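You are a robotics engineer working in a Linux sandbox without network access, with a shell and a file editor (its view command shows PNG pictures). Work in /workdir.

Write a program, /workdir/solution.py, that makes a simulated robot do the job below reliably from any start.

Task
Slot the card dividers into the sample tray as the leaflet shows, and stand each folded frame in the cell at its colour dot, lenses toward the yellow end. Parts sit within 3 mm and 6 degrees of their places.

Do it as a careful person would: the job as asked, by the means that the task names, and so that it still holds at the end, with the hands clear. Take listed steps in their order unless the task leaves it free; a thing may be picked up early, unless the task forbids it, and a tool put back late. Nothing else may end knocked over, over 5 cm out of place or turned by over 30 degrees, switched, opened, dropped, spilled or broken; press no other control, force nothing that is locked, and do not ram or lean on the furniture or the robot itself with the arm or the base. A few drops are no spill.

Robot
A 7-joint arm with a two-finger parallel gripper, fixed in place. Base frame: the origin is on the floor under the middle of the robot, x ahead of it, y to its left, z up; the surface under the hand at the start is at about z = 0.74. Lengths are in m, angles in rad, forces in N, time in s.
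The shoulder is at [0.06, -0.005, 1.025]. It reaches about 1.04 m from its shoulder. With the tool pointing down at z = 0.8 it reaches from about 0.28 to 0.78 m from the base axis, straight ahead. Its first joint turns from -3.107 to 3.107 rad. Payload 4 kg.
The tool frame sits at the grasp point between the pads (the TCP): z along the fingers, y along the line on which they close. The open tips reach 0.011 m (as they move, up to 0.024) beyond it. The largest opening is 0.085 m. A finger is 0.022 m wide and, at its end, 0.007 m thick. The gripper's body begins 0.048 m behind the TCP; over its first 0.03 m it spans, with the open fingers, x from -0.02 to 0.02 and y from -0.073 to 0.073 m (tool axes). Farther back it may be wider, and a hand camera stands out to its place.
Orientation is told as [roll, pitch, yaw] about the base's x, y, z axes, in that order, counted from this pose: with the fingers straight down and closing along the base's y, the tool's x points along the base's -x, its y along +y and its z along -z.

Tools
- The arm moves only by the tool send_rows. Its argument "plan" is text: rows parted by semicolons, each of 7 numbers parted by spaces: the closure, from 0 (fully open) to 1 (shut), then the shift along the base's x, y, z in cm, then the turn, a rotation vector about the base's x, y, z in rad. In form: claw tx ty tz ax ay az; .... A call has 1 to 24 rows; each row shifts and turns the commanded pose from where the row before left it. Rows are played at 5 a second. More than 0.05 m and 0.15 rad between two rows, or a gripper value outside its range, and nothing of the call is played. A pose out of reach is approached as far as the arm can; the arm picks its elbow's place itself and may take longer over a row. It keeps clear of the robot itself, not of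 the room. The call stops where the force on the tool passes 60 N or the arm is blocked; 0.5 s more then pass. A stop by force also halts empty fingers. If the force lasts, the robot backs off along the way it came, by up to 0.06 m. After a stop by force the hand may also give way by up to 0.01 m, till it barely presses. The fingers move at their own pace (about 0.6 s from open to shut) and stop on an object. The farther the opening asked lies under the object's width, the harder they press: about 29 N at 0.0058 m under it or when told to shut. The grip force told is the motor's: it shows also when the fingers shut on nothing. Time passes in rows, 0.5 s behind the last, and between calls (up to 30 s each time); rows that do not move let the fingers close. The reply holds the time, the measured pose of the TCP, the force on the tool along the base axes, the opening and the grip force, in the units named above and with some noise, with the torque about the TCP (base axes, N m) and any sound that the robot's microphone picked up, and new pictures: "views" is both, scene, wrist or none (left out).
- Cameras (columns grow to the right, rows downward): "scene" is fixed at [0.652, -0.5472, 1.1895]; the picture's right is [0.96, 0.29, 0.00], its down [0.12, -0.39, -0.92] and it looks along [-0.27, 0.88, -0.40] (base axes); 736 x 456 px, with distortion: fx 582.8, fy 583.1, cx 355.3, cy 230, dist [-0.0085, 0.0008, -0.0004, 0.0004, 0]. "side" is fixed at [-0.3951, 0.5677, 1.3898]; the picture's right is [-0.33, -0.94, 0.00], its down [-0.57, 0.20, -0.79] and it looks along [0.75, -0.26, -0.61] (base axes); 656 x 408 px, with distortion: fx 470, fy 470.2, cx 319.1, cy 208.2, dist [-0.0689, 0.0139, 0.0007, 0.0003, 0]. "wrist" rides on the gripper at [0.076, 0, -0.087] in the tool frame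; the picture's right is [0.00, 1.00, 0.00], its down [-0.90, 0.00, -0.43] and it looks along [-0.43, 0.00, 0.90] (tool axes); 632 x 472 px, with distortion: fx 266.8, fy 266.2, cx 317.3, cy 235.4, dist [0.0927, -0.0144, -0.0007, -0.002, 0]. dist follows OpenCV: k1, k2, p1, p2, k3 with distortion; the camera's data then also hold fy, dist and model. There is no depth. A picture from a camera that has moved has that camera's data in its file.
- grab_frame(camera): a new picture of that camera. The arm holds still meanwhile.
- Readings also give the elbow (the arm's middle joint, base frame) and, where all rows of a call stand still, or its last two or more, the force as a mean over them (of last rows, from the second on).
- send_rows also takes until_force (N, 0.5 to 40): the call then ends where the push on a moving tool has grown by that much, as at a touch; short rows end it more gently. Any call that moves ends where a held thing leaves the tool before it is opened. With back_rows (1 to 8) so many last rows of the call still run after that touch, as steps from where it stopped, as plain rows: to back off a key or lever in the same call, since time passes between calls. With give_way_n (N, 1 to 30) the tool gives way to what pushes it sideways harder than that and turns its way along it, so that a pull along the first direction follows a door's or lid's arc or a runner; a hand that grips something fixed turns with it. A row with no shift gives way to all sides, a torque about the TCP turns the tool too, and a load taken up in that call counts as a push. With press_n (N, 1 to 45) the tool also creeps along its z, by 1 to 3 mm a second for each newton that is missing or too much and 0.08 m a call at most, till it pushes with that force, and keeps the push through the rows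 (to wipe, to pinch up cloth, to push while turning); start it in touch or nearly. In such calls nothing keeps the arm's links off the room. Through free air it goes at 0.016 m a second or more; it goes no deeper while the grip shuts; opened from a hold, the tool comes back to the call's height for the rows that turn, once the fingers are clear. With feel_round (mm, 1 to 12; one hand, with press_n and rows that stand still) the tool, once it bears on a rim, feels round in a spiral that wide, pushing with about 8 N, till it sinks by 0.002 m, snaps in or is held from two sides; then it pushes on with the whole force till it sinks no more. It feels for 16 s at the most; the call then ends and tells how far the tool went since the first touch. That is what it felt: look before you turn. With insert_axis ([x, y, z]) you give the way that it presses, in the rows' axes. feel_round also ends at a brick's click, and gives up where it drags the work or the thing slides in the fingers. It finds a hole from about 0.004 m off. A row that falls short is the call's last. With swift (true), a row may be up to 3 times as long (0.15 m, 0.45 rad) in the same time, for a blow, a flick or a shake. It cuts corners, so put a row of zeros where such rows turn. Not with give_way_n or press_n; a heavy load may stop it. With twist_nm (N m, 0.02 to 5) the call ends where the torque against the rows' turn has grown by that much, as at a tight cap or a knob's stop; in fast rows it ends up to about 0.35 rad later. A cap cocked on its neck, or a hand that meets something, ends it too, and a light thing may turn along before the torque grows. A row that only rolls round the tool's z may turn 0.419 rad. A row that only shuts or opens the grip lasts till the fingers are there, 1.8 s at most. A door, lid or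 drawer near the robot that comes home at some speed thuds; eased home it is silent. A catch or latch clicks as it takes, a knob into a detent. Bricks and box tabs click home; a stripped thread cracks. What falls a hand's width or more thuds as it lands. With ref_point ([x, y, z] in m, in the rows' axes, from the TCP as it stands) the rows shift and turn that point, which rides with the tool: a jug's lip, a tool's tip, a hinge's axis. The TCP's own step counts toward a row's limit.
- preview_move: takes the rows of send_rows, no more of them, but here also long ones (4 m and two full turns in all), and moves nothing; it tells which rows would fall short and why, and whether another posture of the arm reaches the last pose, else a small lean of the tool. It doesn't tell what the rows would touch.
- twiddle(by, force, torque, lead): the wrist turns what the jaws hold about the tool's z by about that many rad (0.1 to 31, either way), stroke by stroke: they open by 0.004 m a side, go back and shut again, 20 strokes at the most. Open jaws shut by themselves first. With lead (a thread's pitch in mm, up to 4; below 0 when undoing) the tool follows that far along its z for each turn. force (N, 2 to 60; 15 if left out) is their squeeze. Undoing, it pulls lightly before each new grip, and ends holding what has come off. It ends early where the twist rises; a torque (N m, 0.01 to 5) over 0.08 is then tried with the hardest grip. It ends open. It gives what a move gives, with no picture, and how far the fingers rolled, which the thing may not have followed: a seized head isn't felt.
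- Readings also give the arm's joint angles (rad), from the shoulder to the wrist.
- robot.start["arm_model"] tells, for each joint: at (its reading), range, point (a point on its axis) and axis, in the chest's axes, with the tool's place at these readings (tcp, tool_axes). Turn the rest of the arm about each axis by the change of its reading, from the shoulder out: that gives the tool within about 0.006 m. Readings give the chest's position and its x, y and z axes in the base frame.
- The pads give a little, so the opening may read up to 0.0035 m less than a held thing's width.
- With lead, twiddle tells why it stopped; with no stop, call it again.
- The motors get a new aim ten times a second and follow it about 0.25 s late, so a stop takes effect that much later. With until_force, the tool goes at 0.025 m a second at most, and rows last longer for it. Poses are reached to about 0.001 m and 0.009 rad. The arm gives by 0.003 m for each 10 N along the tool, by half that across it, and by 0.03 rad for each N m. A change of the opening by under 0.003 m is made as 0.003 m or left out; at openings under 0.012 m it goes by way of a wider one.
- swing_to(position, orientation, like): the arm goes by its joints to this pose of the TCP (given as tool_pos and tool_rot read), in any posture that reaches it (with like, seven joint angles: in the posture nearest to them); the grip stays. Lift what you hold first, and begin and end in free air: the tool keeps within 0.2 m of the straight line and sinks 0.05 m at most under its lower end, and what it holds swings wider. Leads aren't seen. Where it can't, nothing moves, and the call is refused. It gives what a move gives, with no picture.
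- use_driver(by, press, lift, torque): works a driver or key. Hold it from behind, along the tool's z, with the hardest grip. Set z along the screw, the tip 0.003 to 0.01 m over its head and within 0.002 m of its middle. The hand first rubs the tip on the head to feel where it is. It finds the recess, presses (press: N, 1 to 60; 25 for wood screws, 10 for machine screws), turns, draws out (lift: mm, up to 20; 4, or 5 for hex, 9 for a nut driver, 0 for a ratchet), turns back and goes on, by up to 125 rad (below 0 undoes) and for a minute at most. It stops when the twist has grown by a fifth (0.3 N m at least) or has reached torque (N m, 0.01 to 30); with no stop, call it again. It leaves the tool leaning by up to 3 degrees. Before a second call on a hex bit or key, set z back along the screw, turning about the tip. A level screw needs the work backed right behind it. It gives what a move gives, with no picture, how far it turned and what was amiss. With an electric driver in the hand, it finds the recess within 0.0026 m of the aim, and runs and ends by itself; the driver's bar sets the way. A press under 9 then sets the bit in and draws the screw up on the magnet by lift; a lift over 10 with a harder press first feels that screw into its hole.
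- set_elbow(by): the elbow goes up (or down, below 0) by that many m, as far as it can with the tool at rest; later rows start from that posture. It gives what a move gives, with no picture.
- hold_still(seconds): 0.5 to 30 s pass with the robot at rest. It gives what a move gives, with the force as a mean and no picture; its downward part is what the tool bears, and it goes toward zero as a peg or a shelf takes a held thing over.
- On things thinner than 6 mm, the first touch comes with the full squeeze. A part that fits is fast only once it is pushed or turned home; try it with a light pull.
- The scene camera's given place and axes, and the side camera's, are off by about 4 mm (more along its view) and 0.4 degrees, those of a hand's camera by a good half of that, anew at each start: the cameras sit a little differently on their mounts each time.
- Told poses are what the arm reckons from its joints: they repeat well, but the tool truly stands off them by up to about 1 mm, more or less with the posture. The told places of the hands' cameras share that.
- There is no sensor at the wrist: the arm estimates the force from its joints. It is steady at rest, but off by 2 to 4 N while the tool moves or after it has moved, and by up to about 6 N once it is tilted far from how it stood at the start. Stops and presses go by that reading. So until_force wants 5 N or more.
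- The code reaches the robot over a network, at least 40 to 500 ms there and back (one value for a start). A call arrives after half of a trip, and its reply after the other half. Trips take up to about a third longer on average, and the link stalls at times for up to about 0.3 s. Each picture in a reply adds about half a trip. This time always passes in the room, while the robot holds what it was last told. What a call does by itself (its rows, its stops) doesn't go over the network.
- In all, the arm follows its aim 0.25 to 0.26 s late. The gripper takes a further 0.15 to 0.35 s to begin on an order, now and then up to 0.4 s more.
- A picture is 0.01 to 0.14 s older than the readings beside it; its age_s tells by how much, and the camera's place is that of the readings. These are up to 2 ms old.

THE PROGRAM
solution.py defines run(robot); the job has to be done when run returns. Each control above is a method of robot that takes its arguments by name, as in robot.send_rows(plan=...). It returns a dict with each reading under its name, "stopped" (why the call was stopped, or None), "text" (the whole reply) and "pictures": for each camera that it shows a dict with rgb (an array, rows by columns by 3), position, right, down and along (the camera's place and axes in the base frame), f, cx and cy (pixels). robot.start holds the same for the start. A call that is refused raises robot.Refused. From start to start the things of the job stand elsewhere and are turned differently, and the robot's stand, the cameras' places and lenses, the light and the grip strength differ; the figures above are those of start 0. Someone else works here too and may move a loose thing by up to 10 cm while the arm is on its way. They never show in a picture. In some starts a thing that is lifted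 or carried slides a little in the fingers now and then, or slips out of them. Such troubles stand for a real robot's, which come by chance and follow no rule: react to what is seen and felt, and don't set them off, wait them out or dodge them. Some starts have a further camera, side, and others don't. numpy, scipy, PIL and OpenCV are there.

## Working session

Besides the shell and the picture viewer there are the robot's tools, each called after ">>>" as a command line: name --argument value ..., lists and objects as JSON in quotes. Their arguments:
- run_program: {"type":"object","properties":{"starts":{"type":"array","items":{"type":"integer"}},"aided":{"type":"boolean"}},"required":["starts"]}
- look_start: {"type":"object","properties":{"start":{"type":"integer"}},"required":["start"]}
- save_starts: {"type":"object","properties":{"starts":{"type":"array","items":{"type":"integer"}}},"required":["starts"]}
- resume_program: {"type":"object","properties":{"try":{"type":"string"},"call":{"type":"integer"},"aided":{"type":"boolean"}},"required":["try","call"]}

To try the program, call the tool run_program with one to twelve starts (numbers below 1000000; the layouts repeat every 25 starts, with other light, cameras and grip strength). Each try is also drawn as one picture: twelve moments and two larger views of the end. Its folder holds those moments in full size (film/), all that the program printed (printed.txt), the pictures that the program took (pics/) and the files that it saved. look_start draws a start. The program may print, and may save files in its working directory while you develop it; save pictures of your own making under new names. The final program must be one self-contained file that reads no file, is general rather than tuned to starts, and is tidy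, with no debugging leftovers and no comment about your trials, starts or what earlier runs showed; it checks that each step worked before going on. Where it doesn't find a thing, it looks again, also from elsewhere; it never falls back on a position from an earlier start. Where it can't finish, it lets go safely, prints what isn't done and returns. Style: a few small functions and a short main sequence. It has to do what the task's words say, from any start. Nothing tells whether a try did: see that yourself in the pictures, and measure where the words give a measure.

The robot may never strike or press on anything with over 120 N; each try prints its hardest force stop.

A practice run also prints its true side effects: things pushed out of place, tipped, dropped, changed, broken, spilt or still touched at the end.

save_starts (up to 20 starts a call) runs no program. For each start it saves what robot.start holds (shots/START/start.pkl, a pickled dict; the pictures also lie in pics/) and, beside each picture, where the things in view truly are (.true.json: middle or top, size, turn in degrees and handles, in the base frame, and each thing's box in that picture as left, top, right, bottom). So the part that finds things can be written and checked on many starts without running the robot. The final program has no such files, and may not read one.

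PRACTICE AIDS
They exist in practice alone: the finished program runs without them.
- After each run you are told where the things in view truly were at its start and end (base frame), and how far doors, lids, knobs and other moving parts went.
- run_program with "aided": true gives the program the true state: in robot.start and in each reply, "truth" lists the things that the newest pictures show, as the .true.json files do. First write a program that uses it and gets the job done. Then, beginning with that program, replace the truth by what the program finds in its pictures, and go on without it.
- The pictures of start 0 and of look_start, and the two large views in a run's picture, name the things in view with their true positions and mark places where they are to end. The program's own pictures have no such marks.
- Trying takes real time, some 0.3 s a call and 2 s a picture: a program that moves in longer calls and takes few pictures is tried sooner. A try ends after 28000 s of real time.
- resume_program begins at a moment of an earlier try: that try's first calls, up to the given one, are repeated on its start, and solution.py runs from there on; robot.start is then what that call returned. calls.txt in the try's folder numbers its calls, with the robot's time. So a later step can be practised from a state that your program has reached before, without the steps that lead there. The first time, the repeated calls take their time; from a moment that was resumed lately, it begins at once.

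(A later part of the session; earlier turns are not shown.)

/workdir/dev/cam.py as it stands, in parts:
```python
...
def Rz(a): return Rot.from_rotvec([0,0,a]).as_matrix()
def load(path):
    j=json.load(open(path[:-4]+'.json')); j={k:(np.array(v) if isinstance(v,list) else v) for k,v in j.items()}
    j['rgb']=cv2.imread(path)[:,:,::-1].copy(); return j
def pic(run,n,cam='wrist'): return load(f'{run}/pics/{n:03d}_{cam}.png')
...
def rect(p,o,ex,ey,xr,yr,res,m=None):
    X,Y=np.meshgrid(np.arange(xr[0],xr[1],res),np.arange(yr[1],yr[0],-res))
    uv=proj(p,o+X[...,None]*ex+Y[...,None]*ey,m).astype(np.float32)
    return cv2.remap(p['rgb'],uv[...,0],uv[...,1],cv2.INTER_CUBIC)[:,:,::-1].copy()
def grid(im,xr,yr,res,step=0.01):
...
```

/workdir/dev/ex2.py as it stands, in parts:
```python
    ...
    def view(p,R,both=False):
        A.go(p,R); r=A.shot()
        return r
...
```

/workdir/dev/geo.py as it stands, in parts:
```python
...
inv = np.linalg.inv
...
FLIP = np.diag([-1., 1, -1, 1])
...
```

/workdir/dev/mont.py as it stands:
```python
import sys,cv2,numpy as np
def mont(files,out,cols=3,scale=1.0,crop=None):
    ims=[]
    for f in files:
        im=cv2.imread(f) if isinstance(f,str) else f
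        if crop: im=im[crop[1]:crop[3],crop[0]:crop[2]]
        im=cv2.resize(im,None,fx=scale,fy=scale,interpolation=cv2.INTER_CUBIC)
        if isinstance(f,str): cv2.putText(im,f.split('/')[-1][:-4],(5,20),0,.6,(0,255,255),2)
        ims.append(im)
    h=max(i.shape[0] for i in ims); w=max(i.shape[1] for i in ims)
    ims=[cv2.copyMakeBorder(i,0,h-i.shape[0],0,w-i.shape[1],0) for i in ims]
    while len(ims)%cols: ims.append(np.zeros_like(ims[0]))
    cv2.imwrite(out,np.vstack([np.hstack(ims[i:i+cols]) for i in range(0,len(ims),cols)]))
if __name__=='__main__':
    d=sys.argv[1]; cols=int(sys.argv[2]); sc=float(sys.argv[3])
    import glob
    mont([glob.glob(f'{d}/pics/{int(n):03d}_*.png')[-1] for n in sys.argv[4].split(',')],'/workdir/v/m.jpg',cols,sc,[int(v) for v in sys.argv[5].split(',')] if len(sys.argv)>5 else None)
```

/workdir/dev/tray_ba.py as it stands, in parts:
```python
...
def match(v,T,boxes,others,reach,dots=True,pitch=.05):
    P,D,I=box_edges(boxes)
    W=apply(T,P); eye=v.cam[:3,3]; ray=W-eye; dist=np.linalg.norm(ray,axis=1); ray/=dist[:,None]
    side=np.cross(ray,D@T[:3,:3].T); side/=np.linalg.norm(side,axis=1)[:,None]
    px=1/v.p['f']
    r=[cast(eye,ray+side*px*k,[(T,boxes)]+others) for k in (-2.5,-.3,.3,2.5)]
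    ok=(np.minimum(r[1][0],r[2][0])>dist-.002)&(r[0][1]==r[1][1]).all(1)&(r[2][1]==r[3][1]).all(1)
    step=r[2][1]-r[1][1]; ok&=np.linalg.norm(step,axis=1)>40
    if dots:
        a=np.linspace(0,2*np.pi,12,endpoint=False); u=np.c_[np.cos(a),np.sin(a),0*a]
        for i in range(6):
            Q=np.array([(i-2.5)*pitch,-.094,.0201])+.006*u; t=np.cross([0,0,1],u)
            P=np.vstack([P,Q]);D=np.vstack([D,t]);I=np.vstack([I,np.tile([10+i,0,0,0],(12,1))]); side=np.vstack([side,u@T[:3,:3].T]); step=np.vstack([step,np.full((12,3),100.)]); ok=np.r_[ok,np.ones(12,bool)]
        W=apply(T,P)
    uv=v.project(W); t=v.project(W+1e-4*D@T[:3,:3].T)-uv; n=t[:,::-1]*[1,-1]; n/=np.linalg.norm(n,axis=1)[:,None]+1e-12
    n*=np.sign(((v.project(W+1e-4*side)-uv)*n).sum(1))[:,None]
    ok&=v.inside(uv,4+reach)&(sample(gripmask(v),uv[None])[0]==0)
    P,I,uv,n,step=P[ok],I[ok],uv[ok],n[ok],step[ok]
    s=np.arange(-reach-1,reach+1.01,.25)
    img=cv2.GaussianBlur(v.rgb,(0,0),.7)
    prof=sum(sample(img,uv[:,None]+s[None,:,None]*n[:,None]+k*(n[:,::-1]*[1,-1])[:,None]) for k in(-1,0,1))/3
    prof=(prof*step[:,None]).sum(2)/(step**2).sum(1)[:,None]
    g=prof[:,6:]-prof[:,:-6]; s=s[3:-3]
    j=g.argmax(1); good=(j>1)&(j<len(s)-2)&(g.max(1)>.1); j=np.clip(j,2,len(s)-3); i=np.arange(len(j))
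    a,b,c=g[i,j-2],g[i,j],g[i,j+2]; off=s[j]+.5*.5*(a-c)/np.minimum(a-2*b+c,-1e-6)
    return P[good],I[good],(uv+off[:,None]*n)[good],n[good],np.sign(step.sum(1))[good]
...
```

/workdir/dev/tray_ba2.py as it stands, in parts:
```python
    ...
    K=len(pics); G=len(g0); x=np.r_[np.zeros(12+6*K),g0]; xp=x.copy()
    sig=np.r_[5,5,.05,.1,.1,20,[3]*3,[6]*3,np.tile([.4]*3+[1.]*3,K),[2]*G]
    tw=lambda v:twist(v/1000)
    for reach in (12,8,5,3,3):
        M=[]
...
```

```bash
cd /workdir/dev; sed -i 's/^sig=.*//' tray_ba2.py; python3 - <<'EOF'
import re
s=open('tray_ba.py').read()
s=s.replace("ok&=np.linalg.norm(step,axis=1)>40","ok&=np.linalg.norm(step,axis=1)>70")
open('tray_ba.py','w').write(s)
s=open('tray_ba2.py').read()
s=s.replace("[2]*G]","[.01,2,2,.01]+[2]*(G-4)]").replace("[3]*3,[6]*3","[5]*3,[6]*3").replace("(12,8,5,3,3)","(12,8,5,3,3,3)")
open('tray_ba2.py','w').write(s)
EOF
python3 tray_ba2.py | tail -3; echo; python3 - <<'EOF'
from cam import *
import pickle
T,x,ns=pickle.load(open('ba0.pkl','rb')); m=x[6:12]/1000
run='../runs/003_start0'
a=np.radians(-41); R=Rz(a)
xr,yr=(-.155,.155),(-.002,.04)
A=grid(rect(pic(run,65),np.array([.225,.283,.74]),R[:,0],np.array([0,0,1.]),xr,yr,.0002,m),xr,yr,.0002)
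xr2=(0.02,.1235)
B=grid(rect(pic(run,42),np.array([.25,.312,.74]),-R[:,0],np.array([0,0,1.]),xr2,yr,.0002/3,m),xr2,yr,.0002/3,.005)[:,:A.shape[1]]
R=Rz(np.radians(45)); xr=(-.1,.1066)
D=grid(rect(pic(run,18),np.array([.224,.547,.74]),R[:,0],np.array([0,0,1.]),xr,yr,.0002/1.5,m),xr,yr,.0002/1.5,.005)[:,:A.shape[1]]
l=cv2.resize(pic('../runs/004_start0',65)['rgb'][::-1,::-1,::-1],None,fx=1.22,fy=1.22)
l2=cv2.resize(pic('../runs/004_start0',71)['rgb'][::-1,::-1,::-1],None,fx=1.22,fy=1.22)
l=np.hstack([l,l2]); l=cv2.copyMakeBorder(l,0,0,0,A.shape[1]-l.shape[1],0)
cv2.imwrite('../v/m.jpg',np.vstack([A,B,D,l]))
EOF
```

```text
3 6392 0.12806149357141677 [ 0.18  0.13 -0.   -0.01 -0.01 -5.91 -0.08  1.59 -2.78 -1.17  2.15  0.11]
[0.11169154 0.17888544 0.1878164  0.26921181 0.15811388 0.19563998]
xi 148.0 0.01; yi 84.93 0.08; fl 4.04 0.18; H 20.0 0.01; xy0 159.38 0.16; xw1 152.0 2.0; yn 104.78 0.19; yf 89.0 2.0; Hy 19.97 0.19; sx 143.71 0.14; sy0 101.52 0.11; sy1 86.0 2.0; pitch 49.62 0.05; dy 93.82 0.1; dr 6.09 0.05; bias 0.23 0.07; xyi 147.59 0.14; yy0 102.57 0.2; yy1 89.47 0.37; 
```

View /workdir/v/m.jpg

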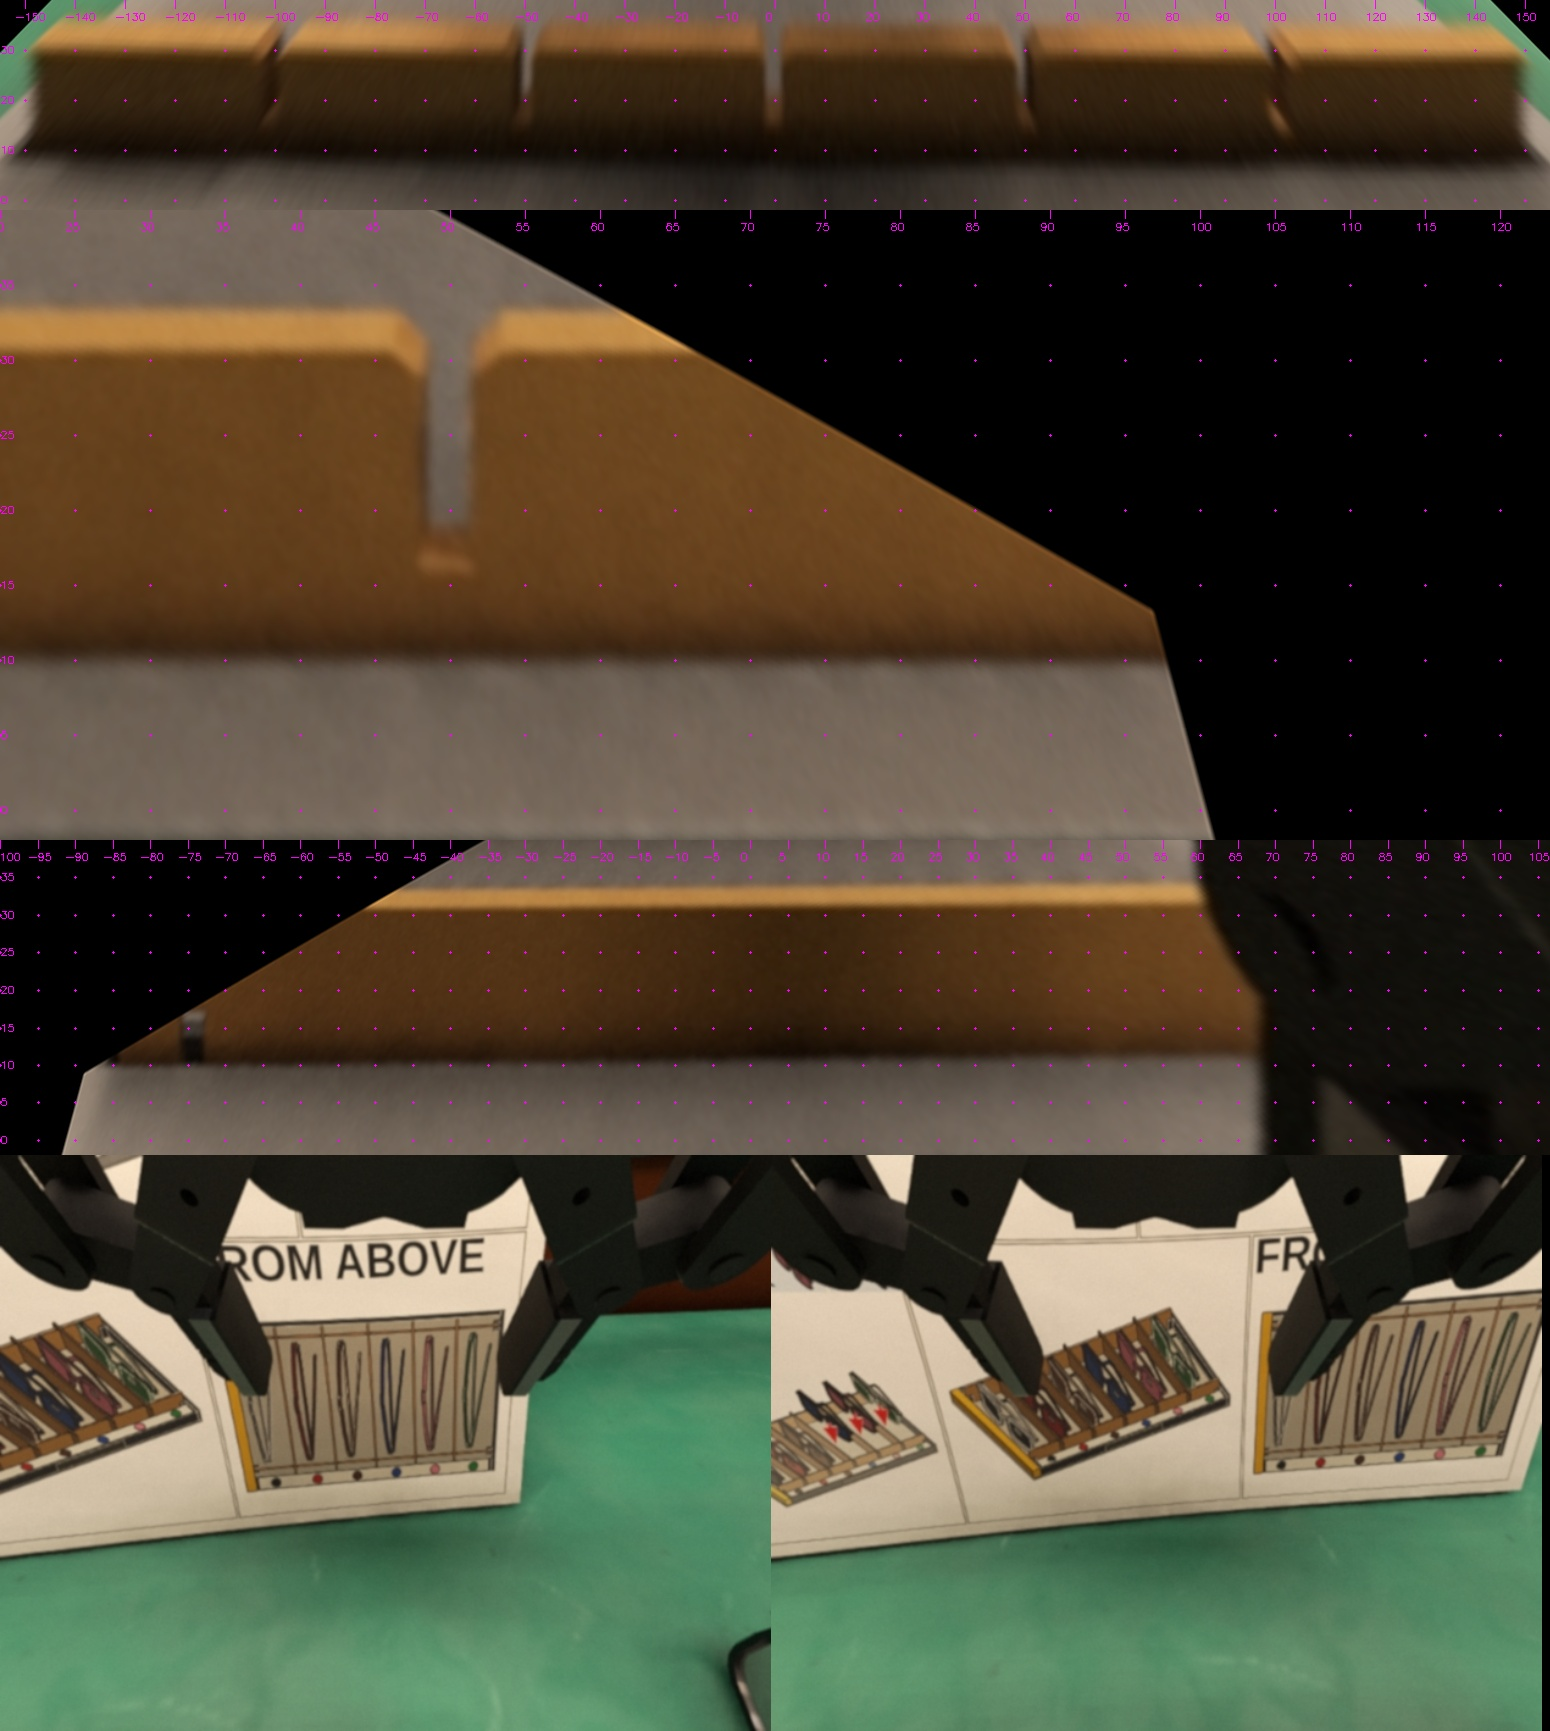

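```bash
cd /workdir/dev; python3 - <<'EOF'
from cam import *
import pickle
outs=[]
p=pic('../runs/004_start0',65)
K=np.array([[p['f'],0,p['cx']],[0,p['fy'],p['cy']],[0,0,1]])
# approx corners in picture 65 (from the rotated, enlarged view)
c=np.array([[247,1491],[495,1470],[504,1311],[222,1325]],float); c=np.c_[631-c[:,0]/1.22,471-(c[:,1]-1155)/1.22]
n=cv2.undistortPoints(c[:,None],K,p['dist'])[:,0]
tr=np.array([[-160,-103],[152,-103],[152,89],[-160,89]],np.float32)
H=cv2.getPerspectiveTransform(tr,n.astype(np.float32))
xr,yr,res=(-.17,.165),(-.115,.1),.00022
X,Y=np.meshgrid(np.arange(xr[0],xr[1],res),np.arange(yr[1],yr[0],-res))
q=cv2.perspectiveTransform(np.c_[X.ravel(),Y.ravel()][:,None]*1000,H)[:,0]
uv=cv2.projectPoints(np.c_[q,np.ones(len(q))],np.zeros(3),np.zeros(3),K,p['dist'])[0].reshape(*X.shape,2).astype(np.float32)
im=cv2.remap(p['rgb'],uv[...,0],uv[...,1],cv2.INTER_LANCZOS4)[:,:,::-1].copy()
im=np.clip(im*1.4,0,255).astype(np.uint8)
g=im.astype(float).mean(2)
from scipy.signal import find_peaks
for y in (.055,.0,-.045):
    v=int((yr[1]-y)/res); pr=g[v-15:v+15].mean(0); pk=find_peaks(-pr,prominence=5)[0]; print(y,((xr[0]+pk*res)*1000).round(1))
cv2.imwrite('../v/m.jpg',grid(im,xr,yr,res))
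EOF
```

```text
0.055 [-151.1 -105.8  -89.9  -83.5  -66.2  -54.7  -38.9  -32.1  -14.7   -3.7
   11.9   18.3   35.7   47.6   61.9   68.9   86.7   97.5  113.6  120.8
  137.8]
0.0 [-164.1 -153.1 -143.6 -133.  -123.6 -103.8  -92.3  -81.6  -71.7  -53.2
  -41.7  -30.5  -21.5   -3.     8.9   19.2   28.9   47.1   57.9   69.8
   79.5   97.7  110.3  120.6  129.9  148.8]
-0.045 [-161.6 -151.1 -138.8 -131.3 -126.9 -102.2  -87.5  -78.5  -51.9  -37.6
  -27.2   -2.1   12.4   21.6   48.    63.2   72.7   97.5  112.3  122.8
  148.3]
```

View /workdir/v/m.jpg

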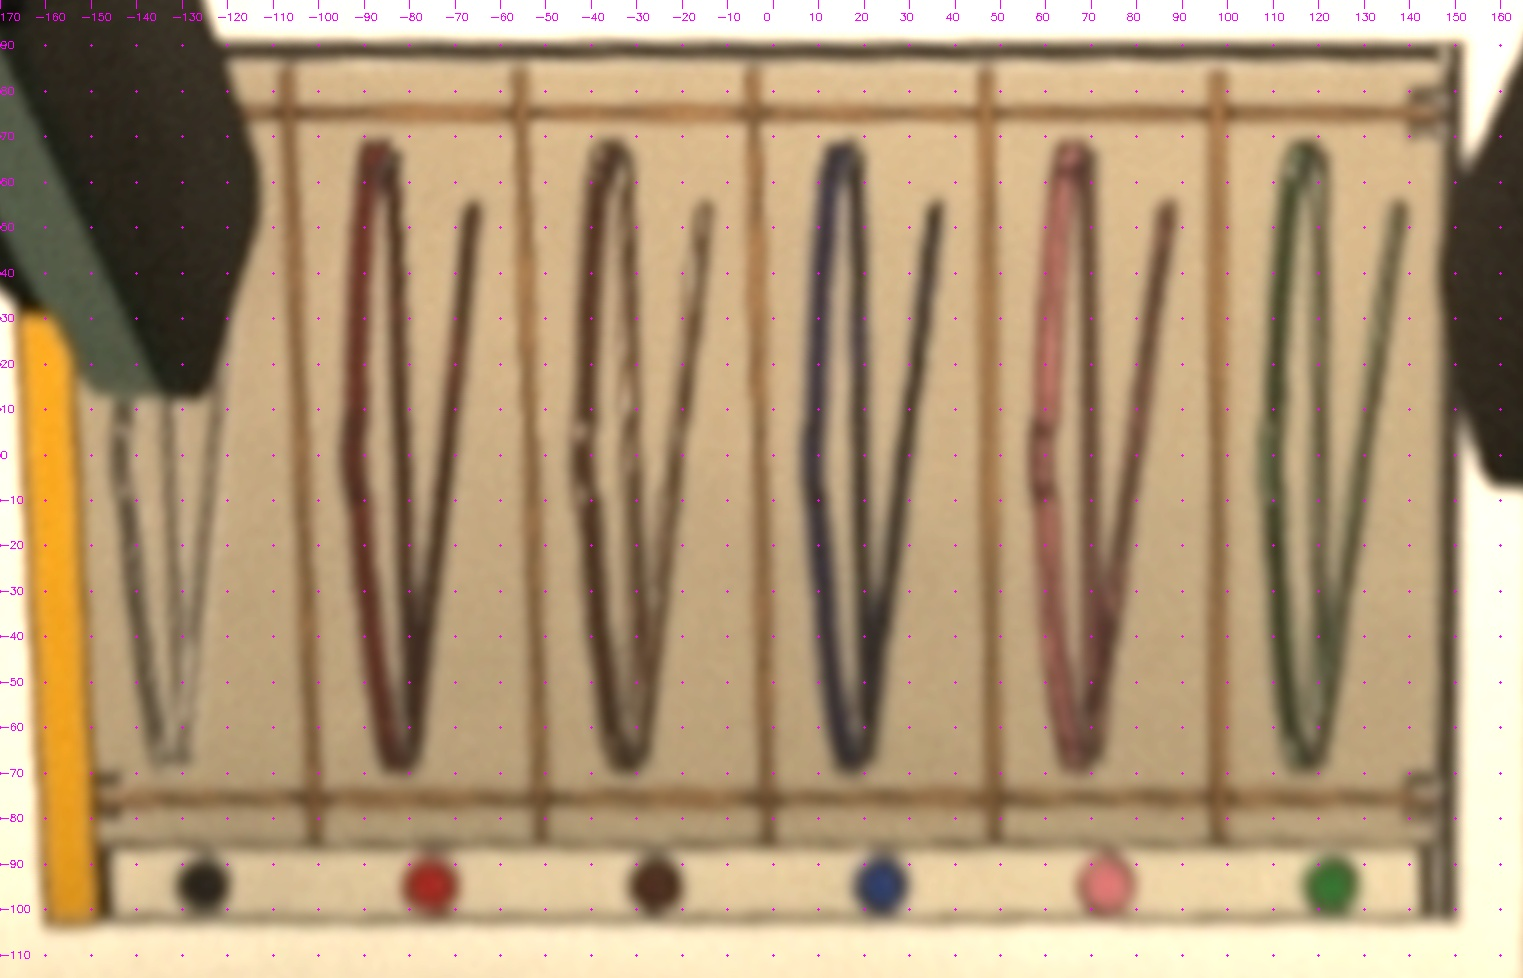

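```bash
cd /workdir/dev; python3 - <<'EOF'
from cam import *
import pickle
T,x,ns=pickle.load(open('ba0.pkl','rb')); m=x[6:12]/1000
run='../runs/004_start0'
R=Rz(np.radians(-158)); o=np.array([.611,-.003,.74]); Z=np.array([0,0,1.])
xr,yr,res=(-.075,.075),(-.005,.05),.0002
ims=[]
for n,off in ((86,-.002),(84,-.002),(107,.005),(112,.005)):
    ims.append(grid(rect(pic(run,n),o+off*R[:,1],R[:,0],Z,xr,yr,res,m),xr,yr,res))
yr=(-.02,.035)
for run,n,h in (('../runs/003_start0',90,.032),('../runs/004_start0',96,.032)):
    ims.append(grid(rect(pic(run,n),o+h*Z,R[:,0],R[:,1],xr,yr,res,m),xr,yr,res))
cv2.imwrite('../v/m.jpg',np.vstack([np.hstack(ims[i:i+2]) for i in (0,2,4)]))
EOF
```

```text
(no output)
```

View /workdir/v/m.jpg

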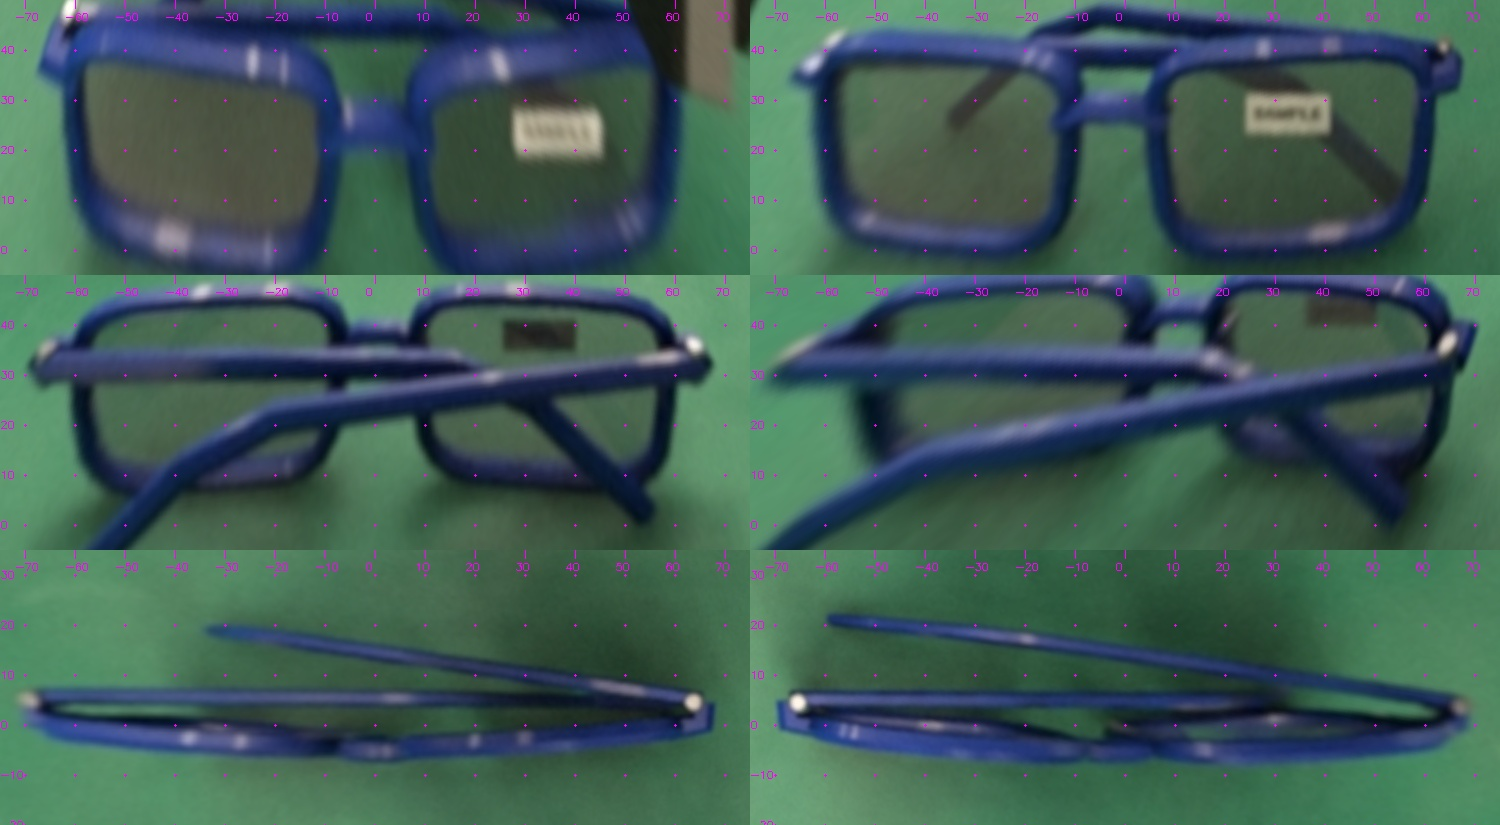

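```bash
mkdir -p /workdir/src && cd /workdir/src; cat > a_geometry.py <<'EOF'
"""Slots the card dividers into the sample tray and stands each frame in the cell at its dot.

Things are found by fitting shape models to the wrist camera's pictures. Poses are 4 x 4
matrices in the base frame. The "hand" frame is the tool frame with z up: the fingers close
along its y, and the camera sits on its -x side.
"""
from collections import namedtuple

import cv2
import numpy as np
from numpy.linalg import inv, norm
from scipy.optimize import linear_sum_assignment
from scipy.spatial.transform import Rotation

MM = 0.001
TABLE = 0.74


# ---------------------------------------------------------------- poses

def pose(x=0.0, y=0.0, z=0.0, yaw=0.0, pitch=0.0, roll=0.0):
    T = np.eye(4)
    T[:3, :3] = Rotation.from_euler("xyz", [roll, pitch, yaw]).as_matrix()
    T[:3, 3] = x, y, z
    return T


def step_pose(step):
    """The pose for a shift and a rotation vector."""
    T = np.eye(4)
    T[:3, :3] = Rotation.from_rotvec(step[3:]).as_matrix()
    T[:3, 3] = step[:3]
    return T


def pose_step(T):
    return np.r_[T[:3, 3], Rotation.from_matrix(T[:3, :3]).as_rotvec()]


def apply(T, points):
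    return points @ T[:3, :3].T + T[:3, 3]


def unit(v):
    return v / (norm(v, axis=-1, keepdims=True) + 1e-12)


def wrap(angle):
    return (angle + np.pi) % (2 * np.pi) - np.pi


def yaw_of(T):
    return np.arctan2(T[1, 0], T[0, 0])


def raised(T, by):
    return pose(z=by) @ T


HALF_TURN = pose(yaw=np.pi)
MOUNT = pose(-0.0757, 0, 0.0864, pitch=-0.4454) @ pose(yaw=np.pi / 2, roll=np.pi)

EOF
cat > b_shapes.py <<'EOF'

# ---------------------------------------------------------------- shapes (sizes in mm)

BENCH = (70, 145, 105)
PAINT = {  # colour of the top and of the sides
    "wall": ((95, 90, 85), (35, 32, 30)), "yellow": ((250, 210, 85), (170, 120, 25)),
    "felt": ((215, 205, 190),) * 2, "label": ((245, 240, 230),) * 2,
    "card": ((215, 160, 85), (115, 75, 28)), "holder": ((140, 133, 130), (55, 60, 58)),
    "finger": ((35, 35, 33),) * 2}
FRAME_COLOURS = {"black": (35, 40, 38), "red": (150, 35, 30), "brown": (115, 65, 35),
                 "blue": (35, 55, 130), "pink": (215, 140, 150), "green": (35, 85, 50)}
DOT_COLOURS = {"black": (95, 90, 88), "red": (225, 95, 85), "brown": (155, 110, 85),
               "blue": (110, 135, 200), "pink": (245, 180, 195), "green": (115, 180, 115)}
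PITCH = 49.7 * MM       # from cell to cell
RAIL = 75 * MM          # from the tray's middle to a long divider
FLOOR = 4 * MM          # of the tray, and of the holders' slots
CARD_HEIGHT = 28 * MM
TIP = 24 * MM           # of nearly shut fingers, below the TCP


def box(x0, x1, y0, y1, z0, z1, paint):
    return np.array([x0, y0, z0]) * MM, np.array([x1, y1, z1]) * MM, paint


def box_edges(boxes, spacing):
    """Points along the edges of boxes, and the edges' directions."""
    points, directions = [], []
    for low, high, _ in boxes:
        for axis in np.flatnonzero(high - low > 1.5 * MM):
            n = int((high - low)[axis] / spacing) + 1
            for corner in ((0, 0), (0, 1), (1, 0), (1, 1)):
                share = np.insert(np.tile(np.array(corner, float), (n, 1)), axis, (np.arange(n) + 0.5) / n, 1)
                points.append(low + share * (high - low))
                directions.append(np.tile(np.eye(3)[axis], (n, 1)))
    return np.vstack(points), np.vstack(directions)


class Solid:
    """A thing made of painted boxes, with round dots on it."""

    def __init__(self, boxes, dots=(), spacing=4 * MM):
        self.boxes, self.dots = boxes, np.reshape(dots, (-1, 3))
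        self.points, self.directions = box_edges(boxes, spacing)

    def outline(self, view, T, scene):
        """Edge points in sight (own frame), the way across each (base frame) and the step in colour."""
        rays = apply(T, self.points) - view.eye
        across = unit(np.cross(rays, self.directions @ T[:3, :3].T))
        probes = [cast(view, unit(rays) + across * px / view.focal, [(self, T), *scene])
                  for px in (-2, -0.3, 0.3, 2)]
        (_, far_a), (depth_a, a), (depth_b, b), (_, far_b) = probes
        keep = (abs(np.minimum(depth_a, depth_b) - norm(rays, axis=1)) < 2 * MM) & (norm(b - a, axis=1) > 70)
        keep &= (far_a == a).all(1) & (far_b == b).all(1)
        ring = np.array([[np.cos(t), np.sin(t), 0] for t in np.arange(12) * np.pi / 6])
        rims = (self.dots[:, None] + 6 * MM * ring).reshape(-1, 3)
        outward = np.tile(ring, (len(self.dots), 1)) @ T[:3, :3].T
        sight = apply(T, rims) - view.eye
        clear = cast(view, unit(sight), scene)[0] > norm(sight, axis=1)
        tangent = np.cross(T[:3, 2], outward)
        return (np.vstack([self.points[keep], rims[clear]]),
                np.vstack([across[keep], unit(np.cross(tangent, -sight))[clear]]),
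                np.vstack([(b - a)[keep], np.full((clear.sum(), 3), 90.0)]))


class Wire:
    """A spectacle frame, made of tubes. Its x runs along it, and its lenses face -y."""
    boxes = ()

    def __init__(self, colour, lines):
        self.colour = np.array(colour, float)
        self.lines = lines
        self.points = np.vstack([(p[1:] + p[:-1]) / 2 for p, _ in lines])
        self.directions = np.vstack([unit(p[1:] - p[:-1]) for p, _ in lines])
        self.radii = np.vstack([np.tile(r, (len(p) - 1, 1)) for p, r in lines])

    def outline(self, view, T, scene):
        sight = apply(inv(T), view.eye) - self.points
        across = np.cross(sight, self.directions)
        slanted = np.tile(norm(across, axis=1) > 0.4 * norm(sight, axis=1), 2)
        across = unit(across)
        half = norm(across * self.radii, axis=1, keepdims=True)
        points = np.vstack([self.points + half * across, self.points - half * across])
        outward = np.vstack([across, -across]) @ T[:3, :3].T
        rays = apply(T, points) - view.eye
        beside = unit(rays) + outward * 2 / view.focal
        depth, behind = cast(view, beside, scene)
        keep = slanted & (depth > norm(rays, axis=1)) & ~self.covers(view, T, beside)
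        keep &= norm(behind - self.colour, axis=1) > 50
        return points[keep], outward[keep], (behind - self.colour)[keep]

    def covers(self, view, T, rays):
        """Which of the rays from the camera meet a tube."""
        rays, centres = unit(rays @ T[:3, :3]), self.points - apply(inv(T), view.eye)
        miss = centres[None] - (rays @ centres.T)[..., None] * rays[:, None]
        return (norm(miss / self.radii, axis=2) < 1).any(1)


def tube(corners, radii):
    """A line of even short steps through the corners, with the tube's radii along x, y and z."""
    corners = np.array(corners, float)
    along = np.r_[0, np.cumsum(norm(np.diff(corners, axis=0), axis=1))]
    at = np.linspace(0, along[-1], int(along[-1] / 2) + 2)
    return np.stack([np.interp(at, along, c) for c in corners.T], 1) * MM, np.array(radii) * MM


def frame_lines():
    lines = []
    for side, fold in ((1, np.radians(8)), (-1, 0)):
        arc = [(34 + sx * 16.5 + 9 * np.cos(t), 21.5 + sz * 10.5 + 9 * np.sin(t))
               for k, (sx, sz) in enumerate(((1, 1), (-1, 1), (-1, -1), (1, -1)))
               for t in (k + np.linspace(0, 1, 5)) * np.pi / 2]
        lines.append(tube([(side * x, -4.2 + x * x / 800, z) for x, z in arc + arc[:1]], (2.2, 2.2, 2.2)))
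        lines.append(tube([(side * (66 - s * np.cos(fold)), 4.5 + s * np.sin(fold), z)
                           for s, z in ((0, 32), (85, 32), (103, 22), (121, 2))], (2.5, 1.5, 2.5)))
        lines.append(tube([(side * 60, 1, 32), (side * 66.5, 2, 32)], (2, 2.2, 2.5)))
        lines.append(tube([(side * 66.5, 0, 32), (side * 66.5, 6, 32)], (2, 2, 2.5)))
    return lines + [tube([(-8, -4.2, 30), (0, -4.8, 30), (8, -4.2, 30)], (2, 2, 2))]


def pads(opening):
    """The two finger pads in the hand frame."""
    half = opening / MM / 2
    tip = 11 + np.sqrt(57.5 ** 2 - (half - 5.5) ** 2) - 44
    return Solid([box(-11, 11, y, y + 7, -tip, 37 - tip, "finger") for y in (half, -half - 7)], spacing=1.5 * MM)


TRAY = Solid([box(-148, 148, -85, 85, 0, 4, "felt"), box(-159.6, -147.7, -102.8, 89.2, 0, 20, "yellow"),
              box(148, 152, -103, 89, 0, 20, "wall"), box(-148, 148, 85, 89, 0, 20, "wall"),
              box(-148, 148, -103, -85, 0, 20, "wall"), box(-143.8, 143.8, -101.6, -86.2, 20, 20.1, "label")],
             [((i - 2.5) * PITCH, -93.9 * MM, 20.1 * MM) for i in range(6)])
NOTCHES = np.r_[-147 - 1.6, (np.arange(5) - 2) * PITCH / MM, 147 + 1.6]
LONG_CARD = Solid([box(a + 1.6, b - 1.6, -1, 1, 0, 28, "card") for a, b in zip(NOTCHES, NOTCHES[1:])], spacing=2 * MM)
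SHORT_CARD = Solid([box(-84, 84, -1, 1, 0, 28, "card")], spacing=2 * MM)
LONG_HOLDER = Solid([box(-158, 158, -30, 30, 0, 13, "holder")])
SHORT_HOLDER = Solid([box(-95, 95, -85, 85, 0, 13, "holder")])
FRAMES = {name: Wire(colour, frame_lines()) for name, colour in FRAME_COLOURS.items()}

EOF
cat > c_fit.py <<'EOF'

# ---------------------------------------------------------------- pictures and model fitting

class View:
    """A picture with its camera; for the wrist camera also the hand's pose and opening."""

    def __init__(self, picture, mount=None, opening=None):
        self.lens = {k: picture[k] for k in ("f", "cx", "cy")}
        self.lens.update(fy=picture.get("fy", picture["f"]), dist=picture.get("dist", np.zeros(5)))
        self.focal, self.opening = picture["f"], opening
        self.rgb = cv2.GaussianBlur(picture["rgb"].astype(np.float32), (0, 0), 0.7)
        self.camera = np.eye(4)
        axes = np.array([picture["right"], picture["down"], picture["along"]]).T
        self.camera[:3, :3], self.camera[:3, 3] = Rotation.from_matrix(axes).as_matrix(), picture["position"]
        if mount is not None:
            self.hand = self.camera @ inv(MOUNT)
            self.camera = self.hand @ mount

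    @property
    def eye(self):
        return self.camera[:3, 3]

    def pixels(self, points):
        """Where points, given in the camera's frame, show in the picture."""
        depth = np.maximum(points[..., 2], MM)
        x, y = points[..., 0] / depth, points[..., 1] / depth
        k1, k2, p1, p2, k3 = self.lens["dist"]
        r = x * x + y * y
        gain = 1 + r * (k1 + r * (k2 + r * k3))
        u = self.focal * (x * gain + 2 * p1 * x * y + p2 * (r + 2 * x * x)) + self.lens["cx"]
        v = self.lens["fy"] * (y * gain + p1 * (r + 2 * y * y) + 2 * p2 * x * y) + self.lens["cy"]
        return np.where((r < 2.6)[..., None], np.stack([u, v], -1), -1000.0)

    def project(self, points):
        return self.pixels(apply(inv(self.camera), points))

    def shows(self, uv, margin=3):
        """Which pixels lie inside the picture and clear of the gripper."""
        height, width = self.rgb.shape[:2]
        inside = ((uv > margin) & (uv < np.array([width, height]) - 1 - margin)).all(-1)
        if self.opening is None:
            return inside
        low, high, _ = pads(self.opening).boxes[0]
        corners = np.array([[low[0], 0, low[2]], [low[0], high[1], low[2]], [high[0], low[1], low[2]]])
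        (middle, top), (outer, _), (inner, _) = self.project(apply(self.hand, corners))
        aside, down = abs(uv[..., 0] - middle), uv[..., 1] - top + margin
        between = (aside < inner - middle - margin) & (down < 125)
        return inside & (between | (down < 0.42 * np.maximum(0, aside - (outer - middle) - 10)))


def sample(image, uv):
    uv = uv.astype(np.float32)
    return cv2.remap(image, uv[..., 0], uv[..., 1], cv2.INTER_LINEAR, borderMode=cv2.BORDER_REPLICATE)


def cast(view, rays, scene):
    """How far each ray from the camera goes in a scene of (shape, pose), and the colour it meets."""
    depth, colour = np.full(len(rays), np.inf), np.tile(np.array(BENCH, float), (len(rays), 1))
    for shape, T in scene:
        origin, slope = apply(inv(T), view.eye), 1 / (rays @ T[:3, :3] + 1e-12)
        for low, high, paint in shape.boxes:
            a, b = (low - origin) * slope, (high - origin) * slope
            near = np.minimum(a, b)
            entry = near.max(1)
            hit = (entry < np.maximum(a, b).min(1)) & (entry > 0) & (entry < depth)
            depth[hit] = entry[hit]
            colour[hit] = np.array(PAINT[paint])[(near[hit].argmax(1) != 2).astype(int)]
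    return depth, colour


Edges = namedtuple("Edges", "points pixels normals expected")


def find_edges(view, shape, T, scene, reach, masked=True):
    """Looks for each of the shape's edge points within reach pixels, straight across its edge."""
    points, across, step = shape.outline(view, T, scene)
    world = apply(T, points)
    uv = view.project(world)
    keep = view.shows(uv, 5) if masked else np.ones(len(uv), bool)
    if not keep.any():
        return Edges(np.zeros((0, 3)), np.zeros((0, 2)), np.zeros((0, 2)), 0)
    points, across, step, world, uv = points[keep], across[keep], step[keep], world[keep], uv[keep]
    tangent = unit(view.project(world + 1e-4 * unit(np.cross(across, world - view.eye))) - uv)
    normal = tangent[:, ::-1] * [1, -1]
    normal *= np.sign(((view.project(world + 1e-4 * across) - uv) * normal).sum(1, keepdims=True))
    offsets = np.arange(-reach - 1.25, reach + 1.3, 0.25)
    line = uv[:, None] + offsets[:, None] * normal[:, None]
    profile = sum(sample(view.rgb, line + k * tangent[:, None]) for k in (-1, 0, 1)) / 3
    profile = (profile * step[:, None]).sum(2) / (step ** 2).sum(1)[:, None]
    slope, offsets = profile[:, 6:] - profile[:, :-6], offsets[3:-3]
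    peaks = (slope[:, 2:-2] >= slope[:, 1:-3]) & (slope[:, 2:-2] > slope[:, 3:-1]) & (slope[:, 2:-2] > 0.06)
    merit = peaks * np.minimum(slope[:, 2:-2], 0.4) / (1 + (offsets[2:-2] / reach) ** 2)
    rows, best = np.arange(len(uv)), merit.argmax(1) + 2
    before, at, after = (slope[rows, best + k] for k in (-2, 0, 2))
    offset = offsets[best] + np.clip(0.25 * (before - after) / np.minimum(before - 2 * at + after, -1e-6), -0.5, 0.5)
    found = peaks.any(1)
    return Edges(points[found], (uv + offset[:, None] * normal)[found], normal[found], len(uv))


def misfit(view, in_camera, edges):
    return ((view.pixels(apply(in_camera, edges.points)) - edges.pixels) * edges.normals).sum(1)


def settle(residuals, x, spread, scale):
    """Robust least squares on the residuals (px), with x held near zero within its spread."""
    for _ in range(3):
        r = residuals(x)
        J = np.stack([(residuals(x + 1e-6 * e) - r) / 1e-6 for e in np.eye(len(x))], 1)
        weighted = J.T / (1 + (r / scale) ** 2)
        x = x - np.linalg.solve(weighted @ J + np.diag(spread ** -2.0), weighted @ r + x / spread ** 2)
    return x


Fit = namedtuple("Fit", "pose share count")
ON_BENCH = np.array([20 * MM, 20 * MM, 0.5 * MM, 0.002, 0.002, 0.2])


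def fit(view, shape, T, scene=(), spread=ON_BENCH, reaches=(8, 5, 3, 2)):
    """Refines a pose; tells the share and the number of expected edge points that are truly there."""
    x, in_camera = np.zeros(6), inv(view.camera) @ T
    for reach in reaches:
        edges = find_edges(view, shape, T @ step_pose(x), scene, reach)
        x = settle(lambda d: misfit(view, in_camera @ step_pose(d), edges), x, spread, reach / 4)
    count = int((abs(misfit(view, in_camera @ step_pose(x), edges)) < 1).sum())
    return Fit(T @ step_pose(x), count / max(edges.expected, 1), count)

EOF
cd ../dev; cat > lib.py <<'EOF'
import glob,json,pickle,sys,os
for _f in sorted(glob.glob('/workdir/src/[a-y]_*.py')): exec(compile(open(_f).read(),_f,'exec'))
from mont import mont
import cam as C
np.set_printoptions(suppress=True,linewidth=200,precision=2)
def draw(view,items,scale=2,reach=2,crop=None):
    im=cv2.resize(view.rgb.astype(np.uint8)[:,:,::-1],None,fx=scale,fy=scale,interpolation=cv2.INTER_CUBIC)
    for it in items:
        shape,T=it[:2]; scene=it[2] if len(it)>2 else ()
        P,_,_=shape.outline(view,T,scene); uv=view.project(apply(T,P))
        for q,ok in zip(uv,view.shows(uv,5)):
            cv2.circle(im,tuple(np.int32((q+.5)*scale*16-8)),12,(0,255,255) if ok else (255,0,255),-1,cv2.LINE_AA,4)
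    return im
def show(T): return np.r_[T[:3,3]*1000,np.degrees(Rotation.from_matrix(T[:3,:3]).as_euler('xyz'))]
EOF
python3 - <<'EOF'
from lib import *
import geo,time
print(abs(MOUNT-geo.FLIP@geo.MOUNT).max())
T,x,ns=pickle.load(open('ba0.pkl','rb')); M=MOUNT@step_pose(x[6:12]/1000)
ims=[]
T0=pose(.611,-.003,.74,np.radians(-158))
for n in (76,79,82,84,86,89,91,93,96,98,100,102,105,107,109,112):
    v=View(C.pic('../runs/004_start0',n),M,.085); t=time.time()
    f=fit(v,FRAMES['blue'],T0); print(n,show(f.pose),round(f.share,2),f.count,round(time.time()-t,2))
    if n in(84,96,107,112):
        c=np.int32(v.project(f.pose[:3,3]+[0,0,.03])*3)
        ims.append(draw(v,[(FRAMES['blue'],f.pose),(pads(.085),v.hand)],3)[max(0,c[1]-330):c[1]+330,max(0,c[0]-450):c[0]+450])
mont(ims,'../v/m.jpg',2)
EOF
```

```text
2.80342677661527e-05
76 [ 610.38   -3.48  741.04   -0.03    0.03 -158.64] 0.47 193 0.07
79 [ 610.5    -2.61  740.55   -0.02    0.04 -158.25] 0.52 173 0.05
82 [ 611.22   -2.55  741.14    0.03    0.   -157.57] 0.52 242 0.05
84 [ 611.73   -2.53  740.64    0.05   -0.01 -157.67] 0.55 266 0.05
86 [ 611.72   -2.45  741.31    0.02   -0.04 -157.91] 0.48 228 0.05
89 [ 612.02   -2.08  740.8     0.02    0.03 -158.84] 0.55 253 0.05
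91 [ 611.49   -2.49  741.09    0.01   -0.03 -157.51] 0.46 196 0.05
93 [ 611.62   -2.69  741.26   -0.03   -0.05 -158.11] 0.51 216 0.05
96 [ 613.08   -2.73  740.88    0.01   -0.01 -158.35] 0.51 183 0.05
98 [ 616.04   -1.68  740.72    0.03   -0.02 -158.3 ] 0.56 180 0.05
100 [ 612.55   -3.17  741.03    0.04    0.   -158.32] 0.56 234 0.06
102 [ 612.59   -2.82  740.42    0.02    0.01 -158.32] 0.59 293 0.05
105 [ 611.98   -3.01  740.45    0.01    0.   -158.21] 0.59 274 0.05
107 [ 611.92   -3.22  739.7    -0.1     0.04 -158.34] 0.55 272 0.05
109 [ 611.22   -3.58  740.92    0.03    0.01 -158.2 ] 0.53 210 0.05
112 [ 610.44   -4.23  740.19    0.01   -0.   -158.21] 0.6 274 0.05
```

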